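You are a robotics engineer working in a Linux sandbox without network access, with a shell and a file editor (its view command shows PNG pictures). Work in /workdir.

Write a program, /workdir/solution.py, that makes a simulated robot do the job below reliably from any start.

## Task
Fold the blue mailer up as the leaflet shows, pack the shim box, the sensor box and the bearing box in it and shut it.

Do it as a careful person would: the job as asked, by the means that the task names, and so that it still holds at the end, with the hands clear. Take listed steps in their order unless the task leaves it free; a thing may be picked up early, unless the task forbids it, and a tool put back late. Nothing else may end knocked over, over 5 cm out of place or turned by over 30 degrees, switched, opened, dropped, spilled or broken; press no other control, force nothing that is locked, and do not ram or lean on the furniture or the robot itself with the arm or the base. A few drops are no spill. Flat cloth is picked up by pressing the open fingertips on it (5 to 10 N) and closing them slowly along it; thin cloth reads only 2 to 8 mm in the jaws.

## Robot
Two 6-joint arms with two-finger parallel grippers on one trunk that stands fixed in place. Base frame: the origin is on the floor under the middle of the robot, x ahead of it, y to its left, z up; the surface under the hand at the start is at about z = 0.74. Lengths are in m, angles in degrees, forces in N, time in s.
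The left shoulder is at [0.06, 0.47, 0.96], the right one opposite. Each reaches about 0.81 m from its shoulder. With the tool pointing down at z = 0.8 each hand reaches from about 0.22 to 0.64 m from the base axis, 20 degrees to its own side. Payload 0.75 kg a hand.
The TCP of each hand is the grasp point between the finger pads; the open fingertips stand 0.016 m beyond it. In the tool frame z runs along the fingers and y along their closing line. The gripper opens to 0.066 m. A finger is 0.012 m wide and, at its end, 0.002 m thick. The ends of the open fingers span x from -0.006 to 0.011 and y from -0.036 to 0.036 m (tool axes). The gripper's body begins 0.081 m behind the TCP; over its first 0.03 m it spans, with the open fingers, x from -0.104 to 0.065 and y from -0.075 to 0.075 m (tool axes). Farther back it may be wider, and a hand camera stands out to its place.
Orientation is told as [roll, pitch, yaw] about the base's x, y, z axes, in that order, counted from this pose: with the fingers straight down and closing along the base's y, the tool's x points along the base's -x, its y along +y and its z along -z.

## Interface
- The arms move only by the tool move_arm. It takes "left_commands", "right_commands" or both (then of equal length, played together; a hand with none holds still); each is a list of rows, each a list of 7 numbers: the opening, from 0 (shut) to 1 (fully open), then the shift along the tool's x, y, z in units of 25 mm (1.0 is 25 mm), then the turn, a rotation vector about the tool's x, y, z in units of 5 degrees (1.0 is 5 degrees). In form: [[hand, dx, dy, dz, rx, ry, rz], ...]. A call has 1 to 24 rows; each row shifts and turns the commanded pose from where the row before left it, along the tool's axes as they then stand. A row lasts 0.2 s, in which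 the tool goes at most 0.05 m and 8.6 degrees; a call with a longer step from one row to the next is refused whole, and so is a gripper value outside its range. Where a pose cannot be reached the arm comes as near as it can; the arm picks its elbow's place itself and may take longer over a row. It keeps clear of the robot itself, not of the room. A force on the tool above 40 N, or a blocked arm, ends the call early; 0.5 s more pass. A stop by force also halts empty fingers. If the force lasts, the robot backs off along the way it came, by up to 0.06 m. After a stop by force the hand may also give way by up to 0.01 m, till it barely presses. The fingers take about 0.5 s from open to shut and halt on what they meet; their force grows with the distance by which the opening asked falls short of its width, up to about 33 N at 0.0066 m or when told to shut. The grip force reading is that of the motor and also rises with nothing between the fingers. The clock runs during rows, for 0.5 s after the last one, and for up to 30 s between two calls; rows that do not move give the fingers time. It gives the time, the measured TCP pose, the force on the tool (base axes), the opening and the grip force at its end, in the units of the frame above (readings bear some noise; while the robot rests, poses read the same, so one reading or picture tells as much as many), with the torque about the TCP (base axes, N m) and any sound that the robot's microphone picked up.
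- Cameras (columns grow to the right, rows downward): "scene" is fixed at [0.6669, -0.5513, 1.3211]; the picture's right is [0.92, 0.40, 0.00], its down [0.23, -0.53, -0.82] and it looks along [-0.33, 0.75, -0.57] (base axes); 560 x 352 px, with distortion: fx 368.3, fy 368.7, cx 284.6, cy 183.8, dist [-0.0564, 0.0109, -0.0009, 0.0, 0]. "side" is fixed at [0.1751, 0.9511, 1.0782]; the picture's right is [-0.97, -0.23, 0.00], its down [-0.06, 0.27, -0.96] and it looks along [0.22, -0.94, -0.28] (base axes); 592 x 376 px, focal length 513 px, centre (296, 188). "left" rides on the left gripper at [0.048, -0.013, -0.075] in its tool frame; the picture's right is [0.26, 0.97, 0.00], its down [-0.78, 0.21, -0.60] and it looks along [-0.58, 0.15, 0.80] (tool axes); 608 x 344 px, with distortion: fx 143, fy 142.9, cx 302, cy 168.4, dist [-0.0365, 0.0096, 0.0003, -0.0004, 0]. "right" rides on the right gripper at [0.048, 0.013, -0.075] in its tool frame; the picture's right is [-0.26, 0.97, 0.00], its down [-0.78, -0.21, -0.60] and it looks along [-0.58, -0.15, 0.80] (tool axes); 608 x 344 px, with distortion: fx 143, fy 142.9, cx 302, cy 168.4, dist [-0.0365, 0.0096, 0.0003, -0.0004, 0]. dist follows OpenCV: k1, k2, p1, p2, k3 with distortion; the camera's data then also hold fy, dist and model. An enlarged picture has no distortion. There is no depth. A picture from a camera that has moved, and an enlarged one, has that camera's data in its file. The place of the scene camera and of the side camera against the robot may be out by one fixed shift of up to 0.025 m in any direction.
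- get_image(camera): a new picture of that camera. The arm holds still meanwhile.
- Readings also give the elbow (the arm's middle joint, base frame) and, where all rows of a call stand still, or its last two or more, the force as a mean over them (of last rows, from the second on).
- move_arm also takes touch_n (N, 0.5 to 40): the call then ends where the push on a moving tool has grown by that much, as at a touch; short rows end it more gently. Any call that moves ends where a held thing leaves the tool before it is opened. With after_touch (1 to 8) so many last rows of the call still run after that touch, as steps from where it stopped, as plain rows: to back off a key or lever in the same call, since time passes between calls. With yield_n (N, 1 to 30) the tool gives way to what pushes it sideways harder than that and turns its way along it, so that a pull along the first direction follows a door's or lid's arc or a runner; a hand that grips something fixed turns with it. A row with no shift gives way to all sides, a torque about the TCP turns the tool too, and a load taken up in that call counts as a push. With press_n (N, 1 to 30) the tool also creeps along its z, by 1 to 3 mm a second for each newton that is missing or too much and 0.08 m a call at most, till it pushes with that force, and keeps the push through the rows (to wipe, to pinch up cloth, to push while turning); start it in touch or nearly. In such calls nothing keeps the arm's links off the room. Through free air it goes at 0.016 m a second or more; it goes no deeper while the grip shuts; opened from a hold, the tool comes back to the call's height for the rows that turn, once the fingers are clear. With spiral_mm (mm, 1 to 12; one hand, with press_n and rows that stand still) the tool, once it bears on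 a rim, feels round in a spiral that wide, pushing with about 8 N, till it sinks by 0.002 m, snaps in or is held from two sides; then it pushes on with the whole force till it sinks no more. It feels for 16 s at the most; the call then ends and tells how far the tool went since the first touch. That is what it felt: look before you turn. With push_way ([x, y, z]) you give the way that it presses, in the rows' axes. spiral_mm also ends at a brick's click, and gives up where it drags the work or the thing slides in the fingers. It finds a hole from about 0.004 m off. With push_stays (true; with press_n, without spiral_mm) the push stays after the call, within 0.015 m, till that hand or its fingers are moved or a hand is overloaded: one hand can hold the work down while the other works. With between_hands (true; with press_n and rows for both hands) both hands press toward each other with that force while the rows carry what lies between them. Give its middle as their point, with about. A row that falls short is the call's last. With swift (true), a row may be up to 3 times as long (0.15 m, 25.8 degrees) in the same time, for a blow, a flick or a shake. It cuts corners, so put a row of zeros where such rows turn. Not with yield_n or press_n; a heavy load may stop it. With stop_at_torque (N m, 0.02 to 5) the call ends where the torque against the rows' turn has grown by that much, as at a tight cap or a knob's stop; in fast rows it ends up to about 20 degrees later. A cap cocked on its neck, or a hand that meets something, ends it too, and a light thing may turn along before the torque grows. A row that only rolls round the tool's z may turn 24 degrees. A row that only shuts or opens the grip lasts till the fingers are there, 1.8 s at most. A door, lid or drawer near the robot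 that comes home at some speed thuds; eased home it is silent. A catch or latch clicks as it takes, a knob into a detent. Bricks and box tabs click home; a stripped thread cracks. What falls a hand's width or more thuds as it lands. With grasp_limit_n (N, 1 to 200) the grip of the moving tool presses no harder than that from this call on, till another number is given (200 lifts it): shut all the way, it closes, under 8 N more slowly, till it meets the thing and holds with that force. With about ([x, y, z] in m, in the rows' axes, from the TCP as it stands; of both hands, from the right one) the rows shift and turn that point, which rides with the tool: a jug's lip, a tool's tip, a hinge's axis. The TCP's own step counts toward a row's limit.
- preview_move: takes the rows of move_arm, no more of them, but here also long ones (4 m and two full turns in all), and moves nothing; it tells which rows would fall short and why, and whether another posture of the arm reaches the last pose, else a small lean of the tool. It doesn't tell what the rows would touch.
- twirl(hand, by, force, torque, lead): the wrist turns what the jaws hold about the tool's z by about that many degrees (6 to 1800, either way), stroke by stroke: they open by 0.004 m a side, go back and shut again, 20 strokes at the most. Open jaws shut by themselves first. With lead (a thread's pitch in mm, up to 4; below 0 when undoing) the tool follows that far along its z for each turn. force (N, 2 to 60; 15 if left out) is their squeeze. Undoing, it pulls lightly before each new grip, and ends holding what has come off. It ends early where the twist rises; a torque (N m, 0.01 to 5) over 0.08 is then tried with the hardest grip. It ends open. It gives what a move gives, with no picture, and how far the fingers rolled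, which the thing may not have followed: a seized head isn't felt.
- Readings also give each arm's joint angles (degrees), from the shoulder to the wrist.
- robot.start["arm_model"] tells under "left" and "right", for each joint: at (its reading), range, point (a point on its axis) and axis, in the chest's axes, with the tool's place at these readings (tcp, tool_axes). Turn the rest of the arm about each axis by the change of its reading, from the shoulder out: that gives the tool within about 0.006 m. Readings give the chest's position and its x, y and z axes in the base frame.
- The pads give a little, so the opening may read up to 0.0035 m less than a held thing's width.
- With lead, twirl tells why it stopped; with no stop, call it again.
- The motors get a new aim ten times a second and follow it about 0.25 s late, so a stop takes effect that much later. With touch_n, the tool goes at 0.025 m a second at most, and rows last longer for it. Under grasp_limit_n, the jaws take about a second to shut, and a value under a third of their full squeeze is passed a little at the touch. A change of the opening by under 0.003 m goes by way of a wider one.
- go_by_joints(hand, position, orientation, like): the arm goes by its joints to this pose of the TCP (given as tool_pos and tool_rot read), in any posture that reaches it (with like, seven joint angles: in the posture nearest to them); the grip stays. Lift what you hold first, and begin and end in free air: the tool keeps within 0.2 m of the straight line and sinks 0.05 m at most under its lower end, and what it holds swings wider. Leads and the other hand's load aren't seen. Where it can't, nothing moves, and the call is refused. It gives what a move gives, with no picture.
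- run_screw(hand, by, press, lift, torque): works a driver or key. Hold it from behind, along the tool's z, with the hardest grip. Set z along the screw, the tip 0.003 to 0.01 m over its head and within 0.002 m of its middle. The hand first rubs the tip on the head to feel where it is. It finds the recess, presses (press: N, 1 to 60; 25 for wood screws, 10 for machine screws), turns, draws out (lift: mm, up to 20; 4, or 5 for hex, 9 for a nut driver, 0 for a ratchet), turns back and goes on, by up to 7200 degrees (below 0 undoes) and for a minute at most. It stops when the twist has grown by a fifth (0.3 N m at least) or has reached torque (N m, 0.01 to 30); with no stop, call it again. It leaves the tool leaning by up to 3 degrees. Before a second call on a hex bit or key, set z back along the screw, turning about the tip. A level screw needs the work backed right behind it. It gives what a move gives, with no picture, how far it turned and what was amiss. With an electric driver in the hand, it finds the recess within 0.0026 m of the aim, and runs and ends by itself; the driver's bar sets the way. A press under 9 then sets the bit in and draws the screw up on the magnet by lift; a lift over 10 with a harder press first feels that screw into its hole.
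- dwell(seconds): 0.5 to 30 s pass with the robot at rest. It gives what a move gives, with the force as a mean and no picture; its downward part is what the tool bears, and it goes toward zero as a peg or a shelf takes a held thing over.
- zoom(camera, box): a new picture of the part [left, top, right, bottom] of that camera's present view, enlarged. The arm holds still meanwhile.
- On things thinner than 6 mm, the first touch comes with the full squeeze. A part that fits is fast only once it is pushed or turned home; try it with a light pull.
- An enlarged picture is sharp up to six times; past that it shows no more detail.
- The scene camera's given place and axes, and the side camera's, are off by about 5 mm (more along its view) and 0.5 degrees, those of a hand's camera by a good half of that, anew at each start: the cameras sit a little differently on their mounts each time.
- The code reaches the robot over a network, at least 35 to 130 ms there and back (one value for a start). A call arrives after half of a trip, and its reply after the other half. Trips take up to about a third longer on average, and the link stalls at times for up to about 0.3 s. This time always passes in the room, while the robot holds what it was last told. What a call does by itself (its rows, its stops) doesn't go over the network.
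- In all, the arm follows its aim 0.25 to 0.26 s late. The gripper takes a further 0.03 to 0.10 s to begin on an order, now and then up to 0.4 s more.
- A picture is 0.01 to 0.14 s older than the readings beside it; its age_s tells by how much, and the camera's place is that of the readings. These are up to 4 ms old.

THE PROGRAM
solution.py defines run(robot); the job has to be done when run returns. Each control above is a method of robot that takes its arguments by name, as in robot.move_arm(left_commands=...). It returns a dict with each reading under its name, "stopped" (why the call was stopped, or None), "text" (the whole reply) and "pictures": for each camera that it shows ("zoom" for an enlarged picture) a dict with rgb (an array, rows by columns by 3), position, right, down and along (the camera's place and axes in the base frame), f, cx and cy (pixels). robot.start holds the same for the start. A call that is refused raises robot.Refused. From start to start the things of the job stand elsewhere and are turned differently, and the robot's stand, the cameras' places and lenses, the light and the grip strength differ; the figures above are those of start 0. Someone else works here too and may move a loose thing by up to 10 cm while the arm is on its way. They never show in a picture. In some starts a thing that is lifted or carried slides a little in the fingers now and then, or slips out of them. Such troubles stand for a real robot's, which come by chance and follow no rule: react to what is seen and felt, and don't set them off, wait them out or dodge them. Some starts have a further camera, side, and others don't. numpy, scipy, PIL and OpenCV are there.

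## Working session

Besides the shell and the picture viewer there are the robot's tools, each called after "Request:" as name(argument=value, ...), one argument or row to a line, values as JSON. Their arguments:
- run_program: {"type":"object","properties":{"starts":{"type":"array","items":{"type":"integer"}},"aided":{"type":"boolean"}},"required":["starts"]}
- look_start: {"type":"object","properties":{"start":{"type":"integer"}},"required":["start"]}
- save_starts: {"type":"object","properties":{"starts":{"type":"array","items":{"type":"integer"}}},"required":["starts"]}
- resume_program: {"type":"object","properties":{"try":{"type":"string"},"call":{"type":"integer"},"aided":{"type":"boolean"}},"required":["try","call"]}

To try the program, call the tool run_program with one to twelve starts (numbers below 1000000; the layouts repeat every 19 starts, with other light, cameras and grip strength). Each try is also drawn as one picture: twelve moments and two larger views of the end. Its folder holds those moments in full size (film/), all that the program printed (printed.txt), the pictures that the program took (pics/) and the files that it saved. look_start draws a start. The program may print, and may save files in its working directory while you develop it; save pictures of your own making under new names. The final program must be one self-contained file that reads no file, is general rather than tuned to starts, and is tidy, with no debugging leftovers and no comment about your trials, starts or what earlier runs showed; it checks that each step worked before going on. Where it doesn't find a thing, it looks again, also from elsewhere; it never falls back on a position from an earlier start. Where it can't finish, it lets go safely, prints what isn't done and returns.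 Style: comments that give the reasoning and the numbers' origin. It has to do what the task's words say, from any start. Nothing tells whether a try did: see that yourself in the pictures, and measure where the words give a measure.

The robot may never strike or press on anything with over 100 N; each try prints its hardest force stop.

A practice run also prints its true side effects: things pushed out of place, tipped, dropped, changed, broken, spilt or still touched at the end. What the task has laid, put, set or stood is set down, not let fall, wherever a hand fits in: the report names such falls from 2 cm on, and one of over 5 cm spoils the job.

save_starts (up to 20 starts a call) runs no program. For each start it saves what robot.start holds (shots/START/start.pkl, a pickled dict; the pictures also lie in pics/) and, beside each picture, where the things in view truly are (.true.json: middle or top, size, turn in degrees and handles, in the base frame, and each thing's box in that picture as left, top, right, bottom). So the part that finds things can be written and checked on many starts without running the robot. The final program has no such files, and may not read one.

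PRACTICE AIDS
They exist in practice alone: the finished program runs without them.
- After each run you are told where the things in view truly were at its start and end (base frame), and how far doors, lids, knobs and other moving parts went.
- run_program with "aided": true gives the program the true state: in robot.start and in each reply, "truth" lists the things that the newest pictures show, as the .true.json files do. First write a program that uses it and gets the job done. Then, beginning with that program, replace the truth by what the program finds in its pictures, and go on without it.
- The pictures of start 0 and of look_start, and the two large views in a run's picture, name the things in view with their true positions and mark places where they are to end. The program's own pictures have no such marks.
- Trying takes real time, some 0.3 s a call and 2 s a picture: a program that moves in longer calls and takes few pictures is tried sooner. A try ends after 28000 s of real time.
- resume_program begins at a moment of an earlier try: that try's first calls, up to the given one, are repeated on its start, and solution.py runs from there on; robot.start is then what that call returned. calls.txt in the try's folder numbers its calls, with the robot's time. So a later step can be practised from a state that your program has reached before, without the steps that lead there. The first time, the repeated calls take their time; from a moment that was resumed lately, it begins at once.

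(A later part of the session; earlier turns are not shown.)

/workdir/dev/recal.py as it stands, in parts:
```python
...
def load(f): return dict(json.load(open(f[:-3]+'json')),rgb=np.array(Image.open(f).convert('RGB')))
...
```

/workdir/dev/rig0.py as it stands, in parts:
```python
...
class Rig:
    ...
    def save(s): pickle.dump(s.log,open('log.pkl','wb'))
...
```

Request:
run_program(
  starts=[81,82,83,84,85,86,87,88,89,90],
)

```text
start 81: the program ran to its end; ended at 1170 s after 638 calls; force stops 3, the hardest at 40 N; side effects: none; picture: runs/091_start81/film.png
truly, at the start (base frame, m): blue mailer middle [0.325, -0.038, 0.741], turned -90.0 degrees; shim box middle [0.286, 0.31, 0.748], turned -30.0 degrees; blue mailer inside top [0.329, -0.038, 0.743], turned -90.0 degrees; sensor box middle [0.487, 0.288, 0.748], turned -142.0 degrees; bearing box middle [0.262, -0.357, 0.748], turned -35.0 degrees; blue mailer left inner wall middle [0.324, 0.171, 0.741], turned to 0.0 degrees (shut 90.0, open 0.0); blue mailer left wall top middle [0.324, 0.132, 0.741], turned to 0.0 degrees (shut 90.0, open 0.0); blue mailer left outer wall middle [0.324, 0.092, 0.741], turned to -0.0 degrees (shut 90.0, open 0.0); blue mailer front wall middle [0.233, -0.039, 0.741], turned to -0.0 degrees (shut 90.0, open 0.0); blue mailer left back ear middle [0.416, 0.078, 0.741], turned to 0.0 degrees (shut 90.0, open 0.0); blue mailer right front ear middle [0.235, -0.154, 0.741], turned to -0.0 degrees (shut 90.0, open 0.0); blue mailer right outer wall middle [0.326, -0.168, 0.741], turned to -0.0 degrees (shut 90.0, open 0.0); blue mailer back wall middle [0.418, -0.037, 0.741], turned to -0.0 degrees (shut 90.0, open 0.0); blue mailer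 left front ear middle [0.233, 0.076, 0.741], turned to -0.0 degrees (shut 90.0, open 0.0); blue mailer right wall top middle [0.327, -0.208, 0.741], turned to 0.0 degrees (shut 90.0, open 0.0); blue mailer left lid wing middle [0.508, 0.073, 0.741], turned to 0.0 degrees (shut 90.0, open 0.0)
truly, at the end (base frame, m): blue mailer middle [0.412, 0.006, 0.741], turned -92.0 degrees; shim box middle [0.419, 0.004, 0.751], turned 177.0 degrees; blue mailer inside top [0.416, 0.006, 0.743], turned -92.0 degrees; sensor box middle [0.408, 0.006, 0.767], turned -93.0 degrees; bearing box middle [0.406, 0.006, 0.784], turned 177.0 degrees; blue mailer left wall top middle [0.416, 0.096, 0.815], turned to 81.2 degrees (shut 90.0, open 0.0); blue mailer left front ear middle [0.381, 0.098, 0.779], turned to 89.7 degrees (shut 90.0, open 0.0); blue mailer right wall top middle [0.408, -0.084, 0.815], turned to 81.2 degrees (shut 90.0, open 0.0); blue mailer left outer wall middle [0.416, 0.099, 0.778], turned to 89.7 degrees (shut 90.0, open 0.0); blue mailer left inner wall middle [0.416, 0.092, 0.78], turned to 98.2 degrees (shut 90.0, open 0.0); blue mailer right front ear middle [0.373, -0.082, 0.779], turned to 89.7 degrees (shut 90.0, open 0.0); blue mailer left lid wing middle [0.42, 0.082, 0.786], turned to 102.2 degrees (shut 90.0, open 0.0); blue mailer right outer wall middle [0.408, -0.087, 0.778], turned to 89.7 degrees (shut 90.0, open 0.0); blue mailer left back ear middle [0.448, 0.095, 0.777], turned to 89.5 degrees (shut 90.0, open 0.0); blue mailer right inner wall middle [0.409, -0.08, 0.78], turned to 98.1 degrees (shut 90.0, open 0.0); blue mailer right lid wing middle [0.413, -0.07, 0.786], turned to 102.1 degrees (shut 90.0, open 0.0)
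truly, parts that move: blue mailer left inner wall turns from 90 (shut) to 0 (open) degrees: 0 at the start, -0.1 to 109.8 on the way, 98.2 at the end; blue mailer left wall top turns from 90 (shut) to 0 (open) degrees: 0 at the start, -1.2 to 91.1 on the way, 81.2 at the end; blue mailer left outer wall turns from 90 (shut) to 0 (open) degrees: -0 at the start, -0.2 to 90.8 on the way, 89.7 at the end; blue mailer front wall turns from 90 (shut) to 0 (open) degrees: -0 at the start, -0 to 148.9 on the way, 83.1 at the end; blue mailer left back ear turns from 90 (shut) to 0 (open) degrees: 0 at the start, -34.1 to 172 on the way, 89.5 at the end; blue mailer right front ear turns from 90 (shut) to 0 (open) degrees: -0 at the start, -35.6 to 172 on the way, 89.7 at the end; blue mailer right outer wall turns from 90 (shut) to 0 (open) degrees: -0 at the start, -0.1 to 90.8 on the way, 89.7 at the end; blue mailer back wall turns from 90 (shut) to 0 (open) degrees: -0 at the start, -0 to 149.5 on the way, 89.4 at the end
Done: the back wall raised
Done: the back wall upright
Done: the front wall raised
Done: the front wall upright
Done: the left ears in
Done: the right ears in
Done: the left wall latched
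Done: the right wall latched
Done: the shim box packed
Done: the sensor box packed
Done: the bearing box packed
Done: the left lid wing folded
Done: the right lid wing folded
Done: the lid shut

start 82: the program ran to its end; ended at 1300 s after 718 calls; force stops 0; side effects: none; picture: runs/091_start82/film.png
truly, at the start (base frame, m): blue mailer middle [0.28, 0.01, 0.741], turned -52.0 degrees; shim box middle [0.302, 0.397, 0.748], turned -137.0 degrees; blue mailer inside top [0.283, 0.012, 0.743], turned -52.0 degrees; sensor box middle [0.461, 0.358, 0.748], turned -9.0 degrees; bearing box middle [0.351, -0.33, 0.748], turned -135.0 degrees; blue mailer left lid wing middle [0.357, 0.209, 0.741], turned to 0.0 degrees (shut 90.0, open 0.0); blue mailer front wall middle [0.207, -0.048, 0.741], turned to -0.0 degrees (shut 90.0, open 0.0); blue mailer right outer wall middle [0.36, -0.092, 0.741], turned to -0.0 degrees (shut 90.0, open 0.0); blue mailer tuck flap middle [0.493, 0.178, 0.741], turned to -0.0 degrees (shut 90.0, open 0.0); blue mailer right front ear middle [0.279, -0.137, 0.741], turned to -0.0 degrees (shut 90.0, open 0.0); blue mailer back wall middle [0.353, 0.067, 0.741], turned to -0.0 degrees (shut 90.0, open 0.0); blue mailer right wall top middle [0.385, -0.124, 0.741], turned to 0.0 degrees (shut 90.0, open 0.0); blue mailer right back ear middle [0.423, -0.024, 0.741], turned to 0.0 degrees (shut 90.0, open 0.0); blue mailer lid middle [0.425, 0.124, 0.741], turned to -0.0 degrees (shut 90.0, open 0.0); blue mailer right inner wall middle [0.409, -0.155, 0.741], turned to 0.0 degrees (shut 90.0, open 0.0); blue mailer left outer wall middle [0.199, 0.112, 0.741], turned to -0.0 degrees (shut 90.0, open 0.0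)
truly, at the end (base frame, m): blue mailer middle [0.409, 0.005, 0.741], turned -95.0 degrees; shim box middle [0.414, 0.005, 0.751], turned -5.0 degrees; blue mailer inside top [0.413, 0.004, 0.743], turned -95.0 degrees; sensor box middle [0.401, 0.005, 0.767], turned 85.0 degrees; bearing box middle [0.397, 0.003, 0.784], turned -4.0 degrees; blue mailer right wall top middle [0.401, -0.085, 0.815], turned to 80.5 degrees (shut 90.0, open 0.0); blue mailer left wall top middle [0.418, 0.095, 0.815], turned to 81.3 degrees (shut 90.0, open 0.0); blue mailer left front ear middle [0.382, 0.098, 0.779], turned to 89.7 degrees (shut 90.0, open 0.0); blue mailer right front ear middle [0.365, -0.081, 0.779], turned to 89.6 degrees (shut 90.0, open 0.0); blue mailer right outer wall middle [0.4, -0.088, 0.778], turned to 89.7 degrees (shut 90.0, open 0.0); blue mailer right inner wall middle [0.401, -0.081, 0.78], turned to 98.9 degrees (shut 90.0, open 0.0); blue mailer left outer wall middle [0.418, 0.098, 0.778], turned to 89.7 degrees (shut 90.0, open 0.0); blue mailer left inner wall middle [0.417, 0.091, 0.78], turned to 98.1 degrees (shut 90.0, open 0.0); blue mailer right lid wing middle [0.407, -0.072, 0.786], turned to 101.9 degrees (shut 90.0, open 0.0); blue mailer right back ear middle [0.432, -0.088, 0.777], turned to 89.5 degrees (shut 90.0, open 0.0); blue mailer left lid wing middle [0.421, 0.08, 0.786], turned to 102.0 degrees (shut 90.0, open 0.0)
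truly, parts that move: blue mailer left lid wing turns from 90 (shut) to 0 (open) degrees: 0 at the start, -13 to 172 on the way, 102 at the end; blue mailer front wall turns from 90 (shut) to 0 (open) degrees: -0 at the start, -0 to 148.9 on the way, 83 at the end; blue mailer right outer wall turns from 90 (shut) to 0 (open) degrees: -0 at the start, -0 to 90.8 on the way, 89.7 at the end; blue mailer tuck flap turns from 90 (shut) to 0 (open) degrees: -0 at the start, -0.6 to 106.1 on the way, 85.8 at the end; blue mailer right front ear turns from 90 (shut) to 0 (open) degrees: -0 at the start, -35.5 to 172 on the way, 89.6 at the end; blue mailer back wall turns from 90 (shut) to 0 (open) degrees: -0 at the start, -0 to 149.2 on the way, 88.9 at the end; blue mailer right wall top turns from 90 (shut) to 0 (open) degrees: 0 at the start, -1.3 to 97.8 on the way, 80.5 at the end; blue mailer right back ear turns from 90 (shut) to 0 (open) degrees: 0 at the start, -19.1 to 172 on the way, 89.5 at the end
Done: the back wall raised
Done: the back wall upright
Done: the front wall raised
Done: the front wall upright
Done: the left ears in
Done: the right ears in
On the way to the left wall latched: the left flap does not roll over
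On the way to the left wall latched: the left flap does not roll over
Done: the left wall latched
Done: the right wall latched
Done: the shim box packed
Done: the sensor box packed
Done: the bearing box packed
Done: the left lid wing folded
Done: the right lid wing folded
Done: the lid shut

start 83: the program ran to its end; ended at 1183 s after 651 calls; force stops 2, the hardest at 42 N; side effects: none; picture: runs/091_start83/film.png
truly, at the start (base frame, m): blue mailer middle [0.264, 0.054, 0.741], turned -97.0 degrees; shim box middle [0.346, 0.429, 0.748], turned 47.0 degrees; blue mailer inside top [0.268, 0.053, 0.743], turned -97.0 degrees; sensor box middle [0.46, 0.252, 0.748], turned -44.0 degrees; bearing box middle [0.443, -0.397, 0.748], turned -105.0 degrees; blue mailer right back ear middle [0.34, -0.072, 0.741], turned to 0.0 degrees (shut 90.0, open 0.0); blue mailer back wall middle [0.356, 0.042, 0.741], turned to -0.0 degrees (shut 90.0, open 0.0); blue mailer right lid wing middle [0.432, -0.078, 0.741], turned to 0.0 degrees (shut 90.0, open 0.0); blue mailer right outer wall middle [0.247, -0.075, 0.741], turned to -0.0 degrees (shut 90.0, open 0.0); blue mailer lid middle [0.447, 0.03, 0.741], turned to -0.0 degrees (shut 90.0, open 0.0); blue mailer right wall top middle [0.242, -0.115, 0.741], turned to 0.0 degrees (shut 90.0, open 0.0); blue mailer left inner wall middle [0.291, 0.261, 0.741], turned to 0.0 degrees (shut 90.0, open 0.0); blue mailer right inner wall middle [0.237, -0.154, 0.741], turned to 0.0 degrees (shut 90.0, open 0.0); blue mailer left wall top middle [0.286, 0.222, 0.741], turned to 0.0 degrees (shut 90.0, open 0.0); blue mailer left back ear middle [0.37, 0.156, 0.741], turned to 0.0 degrees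 (shut 90.0, open 0.0); blue mailer left outer wall middle [0.281, 0.183, 0.741], turned to -0.0 degrees (shut 90.0, open 0.0)
truly, at the end (base frame, m): blue mailer middle [0.401, 0.004, 0.741], turned -90.0 degrees; shim box middle [0.405, 0.007, 0.751], turned -180.0 degrees; blue mailer inside top [0.405, 0.004, 0.743], turned -90.0 degrees; sensor box middle [0.393, 0.006, 0.767], turned 89.0 degrees; bearing box middle [0.393, 0.005, 0.784], turned 0.0 degrees; blue mailer right wall top middle [0.4, -0.086, 0.815], turned to 81.0 degrees (shut 90.0, open 0.0); blue mailer left wall top middle [0.401, 0.095, 0.815], turned to 81.3 degrees (shut 90.0, open 0.0); blue mailer right front ear middle [0.365, -0.086, 0.779], turned to 89.6 degrees (shut 90.0, open 0.0); blue mailer left front ear middle [0.365, 0.095, 0.779], turned to 89.5 degrees (shut 90.0, open 0.0); blue mailer right outer wall middle [0.4, -0.089, 0.778], turned to 89.7 degrees (shut 90.0, open 0.0); blue mailer left outer wall middle [0.401, 0.098, 0.778], turned to 89.7 degrees (shut 90.0, open 0.0); blue mailer right inner wall middle [0.4, -0.082, 0.78], turned to 98.4 degrees (shut 90.0, open 0.0); blue mailer left inner wall middle [0.401, 0.091, 0.78], turned to 98.0 degrees (shut 90.0, open 0.0); blue mailer right lid wing middle [0.404, -0.072, 0.786], turned to 101.9 degrees (shut 90.0, open 0.0); blue mailer left lid wing middle [0.404, 0.081, 0.786], turned to 102.2 degrees (shut 90.0, open 0.0); blue mailer right back ear middle [0.432, -0.086, 0.777], turned to 89.5 degrees (shut 90.0, open 0.0)
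truly, parts that move: blue mailer right back ear turns from 90 (shut) to 0 (open) degrees: 0 at the start, -17.5 to 172 on the way, 89.5 at the end; blue mailer back wall turns from 90 (shut) to 0 (open) degrees: -0 at the start, -0 to 148.7 on the way, 89.9 at the end; blue mailer right lid wing turns from 90 (shut) to 0 (open) degrees: 0 at the start, 0 to 172 on the way, 101.9 at the end; blue mailer right outer wall turns from 90 (shut) to 0 (open) degrees: -0 at the start, -0 to 90.7 on the way, 89.7 at the end; blue mailer lid turns from 90 (shut) to 0 (open) degrees: -0 at the start, -32.6 to 92.5 on the way, 92.5 at the end; blue mailer right wall top turns from 90 (shut) to 0 (open) degrees: 0 at the start, -0.1 to 97.3 on the way, 81 at the end; blue mailer left inner wall turns from 90 (shut) to 0 (open) degrees: 0 at the start, -0.2 to 109.7 on the way, 98 at the end; blue mailer right inner wall turns from 90 (shut) to 0 (open) degrees: 0 at the start, -0.1 to 109.9 on the way, 98.4 at the end
Done: the back wall raised
Done: the back wall upright
Done: the front wall raised
Done: the front wall upright
Done: the left ears in
Done: the right ears in
Done: the left wall latched
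Done: the right wall latched
Done: the shim box packed
Done: the sensor box packed
Done: the bearing box packed
Done: the left lid wing folded
Done: the right lid wing folded
Done: the lid shut

start 84: the program ran to its end; ended at 1320 s after 708 calls; force stops 0; side effects: none; picture: runs/091_start84/film.png
truly, at the start (base frame, m): blue mailer middle [0.263, 0.025, 0.741], turned -97.0 degrees; shim box middle [0.214, 0.327, 0.748], turned -70.0 degrees; blue mailer inside top [0.267, 0.025, 0.743], turned -97.0 degrees; sensor box middle [0.433, 0.343, 0.748], turned -59.0 degrees; bearing box middle [0.274, -0.344, 0.748], turned -130.0 degrees; blue mailer left inner wall middle [0.287, 0.233, 0.741], turned to 0.0 degrees (shut 90.0, open 0.0); blue mailer left wall top middle [0.283, 0.194, 0.741], turned to 0.0 degrees (shut 90.0, open 0.0); blue mailer left back ear middle [0.367, 0.129, 0.741], turned to 0.0 degrees (shut 90.0, open 0.0); blue mailer left lid wing middle [0.458, 0.113, 0.741], turned to 0.0 degrees (shut 90.0, open 0.0); blue mailer left outer wall middle [0.278, 0.154, 0.741], turned to -0.0 degrees (shut 90.0, open 0.0); blue mailer right outer wall middle [0.249, -0.104, 0.741], turned to -0.0 degrees (shut 90.0, open 0.0); blue mailer right back ear middle [0.341, -0.1, 0.741], turned to 0.0 degrees (shut 90.0, open 0.0); blue mailer back wall middle [0.356, 0.015, 0.741], turned to -0.0 degrees (shut 90.0, open 0.0); blue mailer right wall top middle [0.244, -0.143, 0.741], turned to 0.0 degrees (shut 90.0, open 0.0); blue mailer right front ear middle [0.159, -0.079, 0.741], turned to -0.0 degrees (shut 90.0, open 0.0); blue mailer right inner wall middle [0.24, -0.182, 0.741], turned to 0.0 degrees (shut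 90.0, open 0.0)
truly, at the end (base frame, m): blue mailer middle [0.397, 0.01, 0.741], turned -96.0 degrees; shim box middle [0.402, 0.009, 0.751], turned 173.0 degrees; blue mailer inside top [0.401, 0.009, 0.743], turned -96.0 degrees; sensor box middle [0.389, 0.01, 0.767], turned 83.0 degrees; bearing box middle [0.389, 0.012, 0.784], turned -7.0 degrees; blue mailer left wall top middle [0.408, 0.099, 0.815], turned to 81.8 degrees (shut 90.0, open 0.0); blue mailer left front ear middle [0.372, 0.103, 0.779], turned to 89.8 degrees (shut 90.0, open 0.0); blue mailer right wall top middle [0.387, -0.08, 0.815], turned to 80.8 degrees (shut 90.0, open 0.0); blue mailer left outer wall middle [0.408, 0.103, 0.778], turned to 89.7 degrees (shut 90.0, open 0.0); blue mailer left inner wall middle [0.407, 0.096, 0.78], turned to 97.6 degrees (shut 90.0, open 0.0); blue mailer right front ear middle [0.352, -0.076, 0.779], turned to 89.7 degrees (shut 90.0, open 0.0); blue mailer right outer wall middle [0.387, -0.083, 0.778], turned to 89.7 degrees (shut 90.0, open 0.0); blue mailer left lid wing middle [0.411, 0.085, 0.786], turned to 102.0 degrees (shut 90.0, open 0.0); blue mailer right inner wall middle [0.388, -0.076, 0.78], turned to 98.6 degrees (shut 90.0, open 0.0); blue mailer left back ear middle [0.439, 0.096, 0.777], turned to 89.5 degrees (shut 90.0, open 0.0); blue mailer right back ear middle [0.419, -0.083, 0.777], turned to 89.5 degrees (shut 90.0, open 0.0)
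truly, parts that move: blue mailer left inner wall turns from 90 (shut) to 0 (open) degrees: 0 at the start, -0.1 to 109.1 on the way, 97.6 at the end; blue mailer left wall top turns from 90 (shut) to 0 (open) degrees: 0 at the start, -0.6 to 95.8 on the way, 81.8 at the end; blue mailer left back ear turns from 90 (shut) to 0 (open) degrees: 0 at the start, -29.7 to 172 on the way, 89.5 at the end; blue mailer left lid wing turns from 90 (shut) to 0 (open) degrees: 0 at the start, -11.2 to 172 on the way, 102 at the end; blue mailer left outer wall turns from 90 (shut) to 0 (open) degrees: -0 at the start, -0 to 90.7 on the way, 89.7 at the end; blue mailer right outer wall turns from 90 (shut) to 0 (open) degrees: -0 at the start, -0 to 90.8 on the way, 89.7 at the end; blue mailer right back ear turns from 90 (shut) to 0 (open) degrees: 0 at the start, -17.3 to 172 on the way, 89.5 at the end; blue mailer back wall turns from 90 (shut) to 0 (open) degrees: -0 at the start, -0 to 148.6 on the way, 88.7 at the end
Done: the back wall raised
Done: the back wall upright
Done: the front wall raised
Done: the front wall upright
Done: the left ears in
Done: the right ears in
Done: the left wall latched
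Done: the right wall latched
Done: the shim box packed
Done: the sensor box packed
Done: the bearing box packed
Done: the left lid wing folded
Done: the right lid wing folded
Done: the lid shut

start 85: the program ran to its end; ended at 1188 s after 651 calls; force stops 0; side effects: none; picture: runs/091_start85/film.png
truly, at the start (base frame, m): blue mailer middle [0.295, 0.095, 0.741], turned -102.0 degrees; shim box middle [0.322, 0.478, 0.748], turned -82.0 degrees; blue mailer inside top [0.299, 0.094, 0.743], turned -102.0 degrees; sensor box middle [0.51, 0.31, 0.748], turned 103.0 degrees; bearing box middle [0.255, -0.241, 0.748], turned 24.0 degrees; blue mailer right outer wall middle [0.269, -0.033, 0.741], turned to -0.0 degrees (shut 90.0, open 0.0); blue mailer right back ear middle [0.361, -0.037, 0.741], turned to 0.0 degrees (shut 90.0, open 0.0); blue mailer right wall top middle [0.26, -0.072, 0.741], turned to 0.0 degrees (shut 90.0, open 0.0); blue mailer back wall middle [0.386, 0.075, 0.741], turned to -0.0 degrees (shut 90.0, open 0.0); blue mailer right front ear middle [0.182, 0.001, 0.741], turned to -0.0 degrees (shut 90.0, open 0.0); blue mailer front wall middle [0.205, 0.114, 0.741], turned to -0.0 degrees (shut 90.0, open 0.0); blue mailer right inner wall middle [0.252, -0.11, 0.741], turned to 0.0 degrees (shut 90.0, open 0.0); blue mailer right lid wing middle [0.453, -0.05, 0.741], turned to 0.0 degrees (shut 90.0, open 0.0); blue mailer lid middle [0.476, 0.057, 0.741], turned to -0.0 degrees (shut 90.0, open 0.0); blue mailer left outer wall middle [0.322, 0.222, 0.741], turned to -0.0 degrees (shut 90.0, open 0.0); blue mailer left back ear middle [0.409, 0.189, 0.741], turned to 0.0 degrees (shut 90.0, open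 0.0)
truly, at the end (base frame, m): blue mailer middle [0.394, 0.008, 0.741], turned -94.0 degrees; shim box middle [0.397, 0.008, 0.751], turned 175.0 degrees; blue mailer inside top [0.398, 0.008, 0.743], turned -94.0 degrees; sensor box middle [0.387, 0.011, 0.767], turned -94.0 degrees; bearing box middle [0.387, 0.01, 0.784], turned 176.0 degrees; blue mailer left wall top middle [0.4, 0.098, 0.815], turned to 80.6 degrees (shut 90.0, open 0.0); blue mailer right wall top middle [0.387, -0.082, 0.815], turned to 81.5 degrees (shut 90.0, open 0.0); blue mailer left front ear middle [0.365, 0.101, 0.779], turned to 89.8 degrees (shut 90.0, open 0.0); blue mailer right front ear middle [0.351, -0.079, 0.779], turned to 89.8 degrees (shut 90.0, open 0.0); blue mailer right outer wall middle [0.386, -0.085, 0.778], turned to 89.7 degrees (shut 90.0, open 0.0); blue mailer left outer wall middle [0.401, 0.102, 0.778], turned to 89.7 degrees (shut 90.0, open 0.0); blue mailer left inner wall middle [0.4, 0.095, 0.78], turned to 98.7 degrees (shut 90.0, open 0.0); blue mailer right inner wall middle [0.387, -0.078, 0.78], turned to 97.9 degrees (shut 90.0, open 0.0); blue mailer right back ear middle [0.419, -0.084, 0.777], turned to 89.5 degrees (shut 90.0, open 0.0); blue mailer right lid wing middle [0.393, -0.068, 0.786], turned to 101.8 degrees (shut 90.0, open 0.0); blue mailer left lid wing middle [0.405, 0.084, 0.786], turned to 102.1 degrees (shut 90.0, open 0.0)
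truly, parts that move: blue mailer right outer wall turns from 90 (shut) to 0 (open) degrees: -0 at the start, -0 to 90.8 on the way, 89.7 at the end; blue mailer right back ear turns from 90 (shut) to 0 (open) degrees: 0 at the start, -18 to 172 on the way, 89.5 at the end; blue mailer right wall top turns from 90 (shut) to 0 (open) degrees: 0 at the start, 0 to 97.1 on the way, 81.5 at the end; blue mailer back wall turns from 90 (shut) to 0 (open) degrees: -0 at the start, -0 to 148.9 on the way, 88.3 at the end; blue mailer right front ear turns from 90 (shut) to 0 (open) degrees: -0 at the start, -35.1 to 172 on the way, 89.8 at the end; blue mailer front wall turns from 90 (shut) to 0 (open) degrees: -0 at the start, -0 to 148.8 on the way, 83 at the end; blue mailer right inner wall turns from 90 (shut) to 0 (open) degrees: 0 at the start, -0.1 to 110.4 on the way, 97.9 at the end; blue mailer right lid wing turns from 90 (shut) to 0 (open) degrees: 0 at the start, 0 to 172 on the way, 101.8 at the end
Done: the back wall raised
Done: the back wall upright
Done: the front wall raised
Done: the front wall upright
Done: the left ears in
Done: the right ears in
Done: the left wall latched
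Done: the right wall latched
Done: the shim box packed
Done: the sensor box packed
Done: the bearing box packed
Done: the left lid wing folded
Done: the right lid wing folded
Done: the lid shut

start 86: the program ran to its end; ended at 1447 s after 753 calls; force stops 0; side effects: none; picture: runs/091_start86/film.png
truly, at the start (base frame, m): blue mailer middle [0.262, -0.091, 0.741], turned -84.0 degrees; shim box middle [0.484, 0.121, 0.748], turned 169.0 degrees; blue mailer inside top [0.266, -0.09, 0.743], turned -84.0 degrees; sensor box middle [0.269, 0.253, 0.748], turned 75.0 degrees; bearing box middle [0.501, -0.428, 0.748], turned 77.0 degrees; blue mailer right lid wing middle [0.457, -0.179, 0.741], turned to 0.0 degrees (shut 90.0, open 0.0); blue mailer right back ear middle [0.366, -0.195, 0.741], turned to 0.0 degrees (shut 90.0, open 0.0); blue mailer left back ear middle [0.34, 0.034, 0.741], turned to 0.0 degrees (shut 90.0, open 0.0); blue mailer right wall top middle [0.28, -0.259, 0.741], turned to 0.0 degrees (shut 90.0, open 0.0); blue mailer right outer wall middle [0.276, -0.22, 0.741], turned to -0.0 degrees (shut 90.0, open 0.0); blue mailer right inner wall middle [0.285, -0.298, 0.741], turned to 0.0 degrees (shut 90.0, open 0.0); blue mailer left lid wing middle [0.433, 0.038, 0.741], turned to 0.0 degrees (shut 90.0, open 0.0); blue mailer left wall top middle [0.243, 0.078, 0.741], turned to 0.0 degrees (shut 90.0, open 0.0); blue mailer left outer wall middle [0.248, 0.039, 0.741], turned to -0.0 degrees (shut 90.0, open 0.0); blue mailer left inner wall middle [0.239, 0.117, 0.741], turned to 0.0 degrees (shut 90.0, open 0.0); blue mailer lid middle [0.445, -0.07, 0.741], turned to -0.0 degrees (shut 90.0,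 open 0.0)
truly, at the end (base frame, m): blue mailer middle [0.401, 0.016, 0.741], turned -97.0 degrees; shim box middle [0.408, 0.016, 0.751], turned 172.0 degrees; blue mailer inside top [0.405, 0.016, 0.743], turned -97.0 degrees; sensor box middle [0.392, 0.016, 0.767], turned 82.0 degrees; bearing box middle [0.392, 0.017, 0.784], turned 173.0 degrees; blue mailer left wall top middle [0.411, 0.106, 0.815], turned to 81.4 degrees (shut 90.0, open 0.0); blue mailer left front ear middle [0.376, 0.11, 0.779], turned to 89.9 degrees (shut 90.0, open 0.0); blue mailer left outer wall middle [0.412, 0.109, 0.778], turned to 89.7 degrees (shut 90.0, open 0.0); blue mailer left inner wall middle [0.411, 0.102, 0.78], turned to 98.0 degrees (shut 90.0, open 0.0); blue mailer right wall top middle [0.39, -0.073, 0.815], turned to 81.8 degrees (shut 90.0, open 0.0); blue mailer left lid wing middle [0.414, 0.092, 0.786], turned to 102.0 degrees (shut 90.0, open 0.0); blue mailer left back ear middle [0.443, 0.102, 0.777], turned to 89.5 degrees (shut 90.0, open 0.0); blue mailer right front ear middle [0.355, -0.069, 0.779], turned to 89.9 degrees (shut 90.0, open 0.0); blue mailer right outer wall middle [0.39, -0.076, 0.778], turned to 89.7 degrees (shut 90.0, open 0.0); blue mailer right inner wall middle [0.391, -0.069, 0.78], turned to 97.6 degrees (shut 90.0, open 0.0); blue mailer right back ear middle [0.421, -0.077, 0.777], turned to 89.5 degrees (shut 90.0, open 0.0)
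truly, parts that move: blue mailer right lid wing turns from 90 (shut) to 0 (open) degrees: 0 at the start, 0 to 172 on the way, 101.9 at the end; blue mailer right back ear turns from 90 (shut) to 0 (open) degrees: 0 at the start, -16.6 to 172 on the way, 89.5 at the end; blue mailer left back ear turns from 90 (shut) to 0 (open) degrees: 0 at the start, -29.5 to 169.1 on the way, 89.5 at the end; blue mailer right wall top turns from 90 (shut) to 0 (open) degrees: 0 at the start, -1 to 97.3 on the way, 81.8 at the end; blue mailer right outer wall turns from 90 (shut) to 0 (open) degrees: -0 at the start, -0 to 90.8 on the way, 89.7 at the end; blue mailer right inner wall turns from 90 (shut) to 0 (open) degrees: 0 at the start, -0.1 to 109.6 on the way, 97.6 at the end; blue mailer left lid wing turns from 90 (shut) to 0 (open) degrees: 0 at the start, -13.2 to 172 on the way, 102 at the end; blue mailer left wall top turns from 90 (shut) to 0 (open) degrees: 0 at the start, -1.3 to 96.5 on the way, 81.4 at the end
Done: the back wall raised
Done: the back wall upright
Done: the front wall raised
Done: the front wall upright
Done: the left ears in
Done: the right ears in
Done: the left wall latched
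Done: the right wall latched
Done: the shim box packed
On the way to the sensor box packed: the sensor box has slipped out of the jaws
Done: the sensor box packed
Done: the bearing box packed
Done: the left lid wing folded
Done: the right lid wing folded
Done: the lid shut

start 87: the program ran to its end; ended at 1247 s after 679 calls; force stops 0; side effects: none; picture: runs/091_start87/film.png
truly, at the start (base frame, m): blue mailer middle [0.292, 0.05, 0.741], turned -93.0 degrees; shim box middle [0.455, 0.315, 0.748], turned -59.0 degrees; blue mailer inside top [0.296, 0.05, 0.743], turned -93.0 degrees; sensor box middle [0.325, 0.497, 0.748], turned 96.0 degrees; bearing box middle [0.261, -0.254, 0.748], turned -100.0 degrees; blue mailer right outer wall middle [0.285, -0.08, 0.741], turned to -0.0 degrees (shut 90.0, open 0.0); blue mailer front wall middle [0.2, 0.056, 0.741], turned to -0.0 degrees (shut 90.0, open 0.0); blue mailer back wall middle [0.385, 0.045, 0.741], turned to -0.0 degrees (shut 90.0, open 0.0); blue mailer right front ear middle [0.194, -0.059, 0.741], turned to -0.0 degrees (shut 90.0, open 0.0); blue mailer right back ear middle [0.377, -0.07, 0.741], turned to 0.0 degrees (shut 90.0, open 0.0); blue mailer right wall top middle [0.282, -0.119, 0.741], turned to 0.0 degrees (shut 90.0, open 0.0); blue mailer right inner wall middle [0.28, -0.158, 0.741], turned to 0.0 degrees (shut 90.0, open 0.0); blue mailer left outer wall middle [0.3, 0.18, 0.741], turned to -0.0 degrees (shut 90.0, open 0.0); blue mailer left front ear middle [0.207, 0.171, 0.741], turned to -0.0 degrees (shut 90.0, open 0.0); blue mailer left back ear middle [0.39, 0.16, 0.741], turned to 0.0 degrees (shut 90.0, open 0.0); blue mailer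 lid middle [0.476, 0.04, 0.741], turned to -0.0 degrees (shut 90.0, open 0.0)
truly, at the end (base frame, m): blue mailer middle [0.403, -0.001, 0.741], turned -89.0 degrees; shim box middle [0.405, 0.001, 0.751], turned -179.0 degrees; blue mailer inside top [0.407, -0.001, 0.743], turned -89.0 degrees; sensor box middle [0.395, -0.004, 0.767], turned 91.0 degrees; bearing box middle [0.393, -0.002, 0.784], turned 3.0 degrees; blue mailer left wall top middle [0.4, 0.089, 0.815], turned to 80.3 degrees (shut 90.0, open 0.0); blue mailer right wall top middle [0.405, -0.091, 0.815], turned to 80.9 degrees (shut 90.0, open 0.0); blue mailer left front ear middle [0.365, 0.088, 0.779], turned to 89.5 degrees (shut 90.0, open 0.0); blue mailer right front ear middle [0.369, -0.092, 0.779], turned to 89.6 degrees (shut 90.0, open 0.0); blue mailer left outer wall middle [0.4, 0.093, 0.778], turned to 89.7 degrees (shut 90.0, open 0.0); blue mailer right outer wall middle [0.405, -0.094, 0.778], turned to 89.7 degrees (shut 90.0, open 0.0); blue mailer left inner wall middle [0.4, 0.086, 0.78], turned to 99.0 degrees (shut 90.0, open 0.0); blue mailer right inner wall middle [0.405, -0.087, 0.78], turned to 98.4 degrees (shut 90.0, open 0.0); blue mailer left lid wing middle [0.405, 0.076, 0.786], turned to 102.0 degrees (shut 90.0, open 0.0); blue mailer left back ear middle [0.432, 0.09, 0.777], turned to 89.5 degrees (shut 90.0, open 0.0); blue mailer right lid wing middle [0.409, -0.077, 0.786], turned to 101.9 degrees (shut 90.0, open 0.0)
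truly, parts that move: blue mailer right outer wall turns from 90 (shut) to 0 (open) degrees: -0 at the start, -0 to 90.8 on the way, 89.7 at the end; blue mailer front wall turns from 90 (shut) to 0 (open) degrees: -0 at the start, -0 to 149.2 on the way, 83.1 at the end; blue mailer back wall turns from 90 (shut) to 0 (open) degrees: -0 at the start, -0 to 148.1 on the way, 89 at the end; blue mailer right front ear turns from 90 (shut) to 0 (open) degrees: -0 at the start, -36.6 to 172 on the way, 89.6 at the end; blue mailer right back ear turns from 90 (shut) to 0 (open) degrees: 0 at the start, -16.1 to 172 on the way, 89.5 at the end; blue mailer right wall top turns from 90 (shut) to 0 (open) degrees: 0 at the start, -1.1 to 96.5 on the way, 80.9 at the end; blue mailer right inner wall turns from 90 (shut) to 0 (open) degrees: 0 at the start, -0.1 to 110.8 on the way, 98.4 at the end; blue mailer left outer wall turns from 90 (shut) to 0 (open) degrees: -0 at the start, -0 to 90.8 on the way, 89.7 at the end
Done: the back wall raised
Done: the back wall upright
Done: the front wall raised
Done: the front wall upright
Done: the left ears in
Done: the right ears in
Done: the left wall latched
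Done: the right wall latched
Done: the shim box packed
Done: the sensor box packed
Done: the bearing box packed
Done: the left lid wing folded
Done: the right lid wing folded
Done: the lid shut

start 88: the program ran to its end; ended at 1249 s after 664 calls; force stops 0; side effects: none; picture: runs/091_start88/film.png
truly, at the start (base frame, m): blue mailer middle [0.238, 0.156, 0.741], turned -77.0 degrees; shim box middle [0.516, 0.374, 0.748], turned -112.0 degrees; blue mailer inside top [0.242, 0.157, 0.743], turned -77.0 degrees; sensor box middle [0.324, 0.417, 0.748], turned 104.0 degrees; bearing box middle [0.242, -0.336, 0.748], turned 69.0 degrees; blue mailer right outer wall middle [0.267, 0.03, 0.741], turned to -0.0 degrees (shut 90.0, open 0.0); blue mailer right wall top middle [0.276, -0.009, 0.741], turned to 0.0 degrees (shut 90.0, open 0.0); blue mailer right back ear middle [0.353, 0.064, 0.741], turned to 0.0 degrees (shut 90.0, open 0.0); blue mailer right inner wall middle [0.284, -0.048, 0.741], turned to 0.0 degrees (shut 90.0, open 0.0); blue mailer right front ear middle [0.174, 0.024, 0.741], turned to -0.0 degrees (shut 90.0, open 0.0); blue mailer back wall middle [0.329, 0.177, 0.741], turned to -0.0 degrees (shut 90.0, open 0.0); blue mailer right lid wing middle [0.442, 0.09, 0.741], turned to 0.0 degrees (shut 90.0, open 0.0); blue mailer front wall middle [0.148, 0.136, 0.741], turned to -0.0 degrees (shut 90.0, open 0.0); blue mailer lid middle [0.418, 0.197, 0.741], turned to -0.0 degrees (shut 90.0, open 0.0); blue mailer left back ear middle [0.302, 0.289, 0.741], turned to 0.0 degrees (shut 90.0, open 0.0); blue mailer left lid wing middle [0.394, 0.303, 0.741], turned to 0.0 degrees (shut 90.0, open 0.0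)
truly, at the end (base frame, m): blue mailer middle [0.396, 0.014, 0.741], turned -99.0 degrees; shim box middle [0.398, 0.013, 0.751], turned -8.0 degrees; blue mailer inside top [0.4, 0.014, 0.743], turned -99.0 degrees; sensor box middle [0.389, 0.013, 0.767], turned -99.0 degrees; bearing box middle [0.388, 0.017, 0.784], turned 172.0 degrees; blue mailer left wall top middle [0.41, 0.103, 0.815], turned to 81.3 degrees (shut 90.0, open 0.0); blue mailer left front ear middle [0.375, 0.109, 0.779], turned to 89.8 degrees (shut 90.0, open 0.0); blue mailer right wall top middle [0.381, -0.075, 0.815], turned to 81.0 degrees (shut 90.0, open 0.0); blue mailer left outer wall middle [0.411, 0.107, 0.778], turned to 89.7 degrees (shut 90.0, open 0.0); blue mailer left inner wall middle [0.41, 0.1, 0.78], turned to 98.0 degrees (shut 90.0, open 0.0); blue mailer left lid wing middle [0.413, 0.089, 0.786], turned to 102.2 degrees (shut 90.0, open 0.0); blue mailer right outer wall middle [0.381, -0.078, 0.778], turned to 89.7 degrees (shut 90.0, open 0.0); blue mailer right front ear middle [0.346, -0.069, 0.779], turned to 89.7 degrees (shut 90.0, open 0.0); blue mailer right inner wall middle [0.382, -0.071, 0.78], turned to 98.3 degrees (shut 90.0, open 0.0); blue mailer right back ear middle [0.413, -0.08, 0.777], turned to 89.5 degrees (shut 90.0, open 0.0); blue mailer right lid wing middle [0.388, -0.062, 0.786], turned to 102.0 degrees (shut 90.0, open 0.0)
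truly, parts that move: blue mailer right outer wall turns from 90 (shut) to 0 (open) degrees: -0 at the start, -0 to 90.8 on the way, 89.7 at the end; blue mailer right wall top turns from 90 (shut) to 0 (open) degrees: 0 at the start, -0.1 to 94.2 on the way, 81 at the end; blue mailer right back ear turns from 90 (shut) to 0 (open) degrees: 0 at the start, -20.8 to 172 on the way, 89.5 at the end; blue mailer right inner wall turns from 90 (shut) to 0 (open) degrees: 0 at the start, -0.1 to 110.2 on the way, 98.3 at the end; blue mailer right front ear turns from 90 (shut) to 0 (open) degrees: -0 at the start, -31.1 to 172 on the way, 89.7 at the end; blue mailer back wall turns from 90 (shut) to 0 (open) degrees: -0 at the start, -0 to 149 on the way, 89.1 at the end; blue mailer right lid wing turns from 90 (shut) to 0 (open) degrees: 0 at the start, -1.5 to 172 on the way, 102 at the end; blue mailer front wall turns from 90 (shut) to 0 (open) degrees: -0 at the start, -0 to 147.9 on the way, 83 at the end
Done: the back wall raised
Done: the back wall upright
Done: the front wall raised
Done: the front wall upright
Done: the left ears in
Done: the right ears in
Done: the left wall latched
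Done: the right wall latched
Done: the shim box packed
Done: the sensor box packed
Done: the bearing box packed
Done: the left lid wing folded
Done: the right lid wing folded
Done: the lid shut

start 89: the program ran to its end; ended at 1197 s after 636 calls; force stops 0; side effects: none; picture: runs/091_start89/film.png
truly, at the start (base frame, m): blue mailer middle [0.287, 0.149, 0.741], turned -118.0 degrees; shim box middle [0.273, 0.468, 0.748], turned -91.0 degrees; blue mailer inside top [0.291, 0.147, 0.743], turned -118.0 degrees; sensor box middle [0.353, 0.472, 0.748], turned 90.0 degrees; bearing box middle [0.491, -0.213, 0.748], turned 172.0 degrees; blue mailer right outer wall middle [0.226, 0.035, 0.741], turned to -0.0 degrees (shut 90.0, open 0.0); blue mailer right back ear middle [0.313, 0.004, 0.741], turned to 0.0 degrees (shut 90.0, open 0.0); blue mailer right wall top middle [0.207, 0.0, 0.741], turned to 0.0 degrees (shut 90.0, open 0.0); blue mailer back wall middle [0.369, 0.105, 0.741], turned to -0.0 degrees (shut 90.0, open 0.0); blue mailer right inner wall middle [0.188, -0.035, 0.741], turned to 0.0 degrees (shut 90.0, open 0.0); blue mailer right front ear middle [0.152, 0.091, 0.741], turned to -0.0 degrees (shut 90.0, open 0.0); blue mailer right lid wing middle [0.398, -0.034, 0.741], turned to 0.0 degrees (shut 90.0, open 0.0); blue mailer front wall middle [0.205, 0.193, 0.741], turned to -0.0 degrees (shut 90.0, open 0.0); blue mailer lid middle [0.45, 0.062, 0.741], turned to -0.0 degrees (shut 90.0, open 0.0); blue mailer left back ear middle [0.422, 0.207, 0.741], turned to 0.0 degrees (shut 90.0, open 0.0); blue mailer left outer wall middle [0.349, 0.264, 0.741], turned to -0.0 degrees (shut 90.0, open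 0.0)
truly, at the end (base frame, m): blue mailer middle [0.407, 0.012, 0.741], turned -98.0 degrees; shim box middle [0.412, 0.012, 0.751], turned 171.0 degrees; blue mailer inside top [0.411, 0.011, 0.743], turned -98.0 degrees; sensor box middle [0.399, 0.011, 0.767], turned 81.0 degrees; bearing box middle [0.401, 0.014, 0.784], turned -9.0 degrees; blue mailer left wall top middle [0.42, 0.101, 0.815], turned to 80.6 degrees (shut 90.0, open 0.0); blue mailer left front ear middle [0.385, 0.106, 0.779], turned to 89.9 degrees (shut 90.0, open 0.0); blue mailer right wall top middle [0.393, -0.077, 0.815], turned to 80.2 degrees (shut 90.0, open 0.0); blue mailer left outer wall middle [0.42, 0.104, 0.778], turned to 89.7 degrees (shut 90.0, open 0.0); blue mailer left inner wall middle [0.419, 0.097, 0.78], turned to 98.8 degrees (shut 90.0, open 0.0); blue mailer right front ear middle [0.358, -0.072, 0.779], turned to 89.8 degrees (shut 90.0, open 0.0); blue mailer left lid wing middle [0.421, 0.087, 0.786], turned to 102.0 degrees (shut 90.0, open 0.0); blue mailer right outer wall middle [0.393, -0.081, 0.778], turned to 89.7 degrees (shut 90.0, open 0.0); blue mailer right inner wall middle [0.394, -0.074, 0.78], turned to 99.2 degrees (shut 90.0, open 0.0); blue mailer left back ear middle [0.451, 0.097, 0.777], turned to 89.5 degrees (shut 90.0, open 0.0); blue mailer right back ear middle [0.424, -0.082, 0.777], turned to 89.5 degrees (shut 90.0, open 0.0)
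truly, parts that move: blue mailer right outer wall turns from 90 (shut) to 0 (open) degrees: -0 at the start, -0.1 to 91.5 on the way, 89.7 at the end; blue mailer right back ear turns from 90 (shut) to 0 (open) degrees: 0 at the start, -19 to 172 on the way, 89.5 at the end; blue mailer right wall top turns from 90 (shut) to 0 (open) degrees: 0 at the start, -1.2 to 87.6 on the way, 80.2 at the end; blue mailer back wall turns from 90 (shut) to 0 (open) degrees: -0 at the start, -0 to 149.2 on the way, 90.1 at the end; blue mailer right inner wall turns from 90 (shut) to 0 (open) degrees: 0 at the start, -0.1 to 109.3 on the way, 99.2 at the end; blue mailer right front ear turns from 90 (shut) to 0 (open) degrees: -0 at the start, -18.3 to 172 on the way, 89.8 at the end; blue mailer right lid wing turns from 90 (shut) to 0 (open) degrees: 0 at the start, 0 to 172 on the way, 101.9 at the end; blue mailer front wall turns from 90 (shut) to 0 (open) degrees: -0 at the start, -0 to 143.2 on the way, 82.9 at the end
Done: the back wall raised
Done: the back wall upright
Done: the front wall raised
Done: the front wall upright
Done: the left ears in
Done: the right ears in
Done: the left wall latched
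Done: the right wall latched
Done: the shim box packed
Done: the sensor box packed
Done: the bearing box packed
Done: the left lid wing folded
Done: the right lid wing folded
Done: the lid shut

start 90: the program ran to its end; ended at 1129 s after 605 calls; force stops 0; side effects: none; picture: runs/091_start90/film.png
truly, at the start (base frame, m): blue mailer middle [0.338, 0.041, 0.741], turned -99.0 degrees; shim box middle [0.336, 0.375, 0.748], turned -79.0 degrees; blue mailer inside top [0.342, 0.04, 0.743], turned -99.0 degrees; sensor box middle [0.517, 0.32, 0.748], turned -60.0 degrees; bearing box middle [0.523, -0.359, 0.748], turned -116.0 degrees; blue mailer left inner wall middle [0.37, 0.248, 0.741], turned to 0.0 degrees (shut 90.0, open 0.0); blue mailer left wall top middle [0.364, 0.209, 0.741], turned to 0.0 degrees (shut 90.0, open 0.0); blue mailer left outer wall middle [0.358, 0.169, 0.741], turned to -0.0 degrees (shut 90.0, open 0.0); blue mailer left back ear middle [0.446, 0.141, 0.741], turned to 0.0 degrees (shut 90.0, open 0.0); blue mailer left front ear middle [0.265, 0.169, 0.741], turned to -0.0 degrees (shut 90.0, open 0.0); blue mailer left lid wing middle [0.536, 0.121, 0.741], turned to 0.0 degrees (shut 90.0, open 0.0); blue mailer right outer wall middle [0.318, -0.088, 0.741], turned to -0.0 degrees (shut 90.0, open 0.0); blue mailer right front ear middle [0.23, -0.059, 0.741], turned to -0.0 degrees (shut 90.0, open 0.0); blue mailer right wall top middle [0.312, -0.127, 0.741], turned to 0.0 degrees (shut 90.0, open 0.0); blue mailer right inner wall middle [0.306, -0.166, 0.741], turned to 0.0 degrees (shut 90.0, open 0.0); blue mailer back wall middle [0.43, 0.027, 0.741], turned to -0.0 degrees (shut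 90.0, open 0.0)
truly, at the end (base frame, m): blue mailer middle [0.393, 0.015, 0.741], turned -92.0 degrees; shim box middle [0.399, 0.013, 0.751], turned 179.0 degrees; blue mailer inside top [0.397, 0.015, 0.743], turned -92.0 degrees; sensor box middle [0.386, 0.015, 0.767], turned 88.0 degrees; bearing box middle [0.384, 0.016, 0.784], turned -2.0 degrees; blue mailer left wall top middle [0.395, 0.105, 0.815], turned to 80.8 degrees (shut 90.0, open 0.0); blue mailer left front ear middle [0.36, 0.106, 0.779], turned to 89.8 degrees (shut 90.0, open 0.0); blue mailer left outer wall middle [0.395, 0.109, 0.778], turned to 89.7 degrees (shut 90.0, open 0.0); blue mailer right wall top middle [0.39, -0.075, 0.815], turned to 81.0 degrees (shut 90.0, open 0.0); blue mailer left inner wall middle [0.395, 0.102, 0.78], turned to 98.5 degrees (shut 90.0, open 0.0); blue mailer left lid wing middle [0.399, 0.091, 0.786], turned to 102.3 degrees (shut 90.0, open 0.0); blue mailer left back ear middle [0.427, 0.104, 0.777], turned to 89.5 degrees (shut 90.0, open 0.0); blue mailer right front ear middle [0.354, -0.074, 0.779], turned to 89.8 degrees (shut 90.0, open 0.0); blue mailer right outer wall middle [0.39, -0.078, 0.778], turned to 89.7 degrees (shut 90.0, open 0.0); blue mailer right inner wall middle [0.39, -0.071, 0.78], turned to 98.3 degrees (shut 90.0, open 0.0); blue mailer right lid wing middle [0.394, -0.061, 0.786], turned to 101.9 degrees (shut 90.0, open 0.0)
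truly, parts that move: blue mailer left inner wall turns from 90 (shut) to 0 (open) degrees: 0 at the start, -0.1 to 110.3 on the way, 98.5 at the end; blue mailer left wall top turns from 90 (shut) to 0 (open) degrees: 0 at the start, 0 to 95.5 on the way, 80.8 at the end; blue mailer left outer wall turns from 90 (shut) to 0 (open) degrees: -0 at the start, -0 to 90.7 on the way, 89.7 at the end; blue mailer left back ear turns from 90 (shut) to 0 (open) degrees: 0 at the start, -30 to 172 on the way, 89.5 at the end; blue mailer left front ear turns from 90 (shut) to 0 (open) degrees: -0 at the start, -27.8 to 172 on the way, 89.8 at the end; blue mailer left lid wing turns from 90 (shut) to 0 (open) degrees: 0 at the start, -12.1 to 172 on the way, 102.3 at the end; blue mailer right outer wall turns from 90 (shut) to 0 (open) degrees: -0 at the start, -0 to 90.7 on the way, 89.7 at the end; blue mailer right front ear turns from 90 (shut) to 0 (open) degrees: -0 at the start, -33.6 to 172 on the way, 89.8 at the end
Done: the back wall raised
Done: the back wall upright
Done: the front wall raised
Done: the front wall upright
Done: the left ears in
Done: the right ears in
Done: the left wall latched
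Done: the right wall latched
Done: the shim box packed
Done: the sensor box packed
Done: the bearing box packed
Done: the left lid wing folded
Done: the right lid wing folded
Done: the lid shut
```

```bash
cd /workdir; cmp solution.py runs/091_start90/solution.py && echo "solution.py is the file that ran"; python3 - <<'E'
import glob,json,numpy as np
from PIL import Image,ImageDraw
ends={81:(.412,.006),82:(.409,.005),83:(.401,.004),84:(.397,.010),85:(.394,.008),86:(.401,.016),87:(.403,-.001),88:(.396,.014),89:(.407,.012),90:(.393,.015)}
W=280; sheet=Image.new('RGB',(W*5,W*4))
for i,(s,(x,y)) in enumerate(ends.items()):
    for j,h in enumerate(('left','right')):
        f=sorted(glob.glob(f'runs/091_start{s}/pics/*_{h}.png'))[-1]; c=json.load(open(f[:-4]+'.json'))
        d=np.array([x,y,.79])-c['position']; z=d@c['along']; u=c['cx']+c['f']*(d@c['right'])/z; v=c['cy']+c['f']*(d@c['down'])/z; r=c['f']*.135/z
        im=Image.open(f).convert('RGB').crop((u-r,v-r,u+r,v+r)).resize((W,W),Image.LANCZOS)
        im=Image.fromarray((255*(np.array(im)/255.)**.7).astype('uint8')); ImageDraw.Draw(im).text((4,4),f'{s} {h}',fill='red')
        sheet.paste(im,(W*(i%5),W*(2*(i//5)+j)))
sheet.save('dev/ends_091.png')
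E
```

```text
solution.py is the file that ran
```

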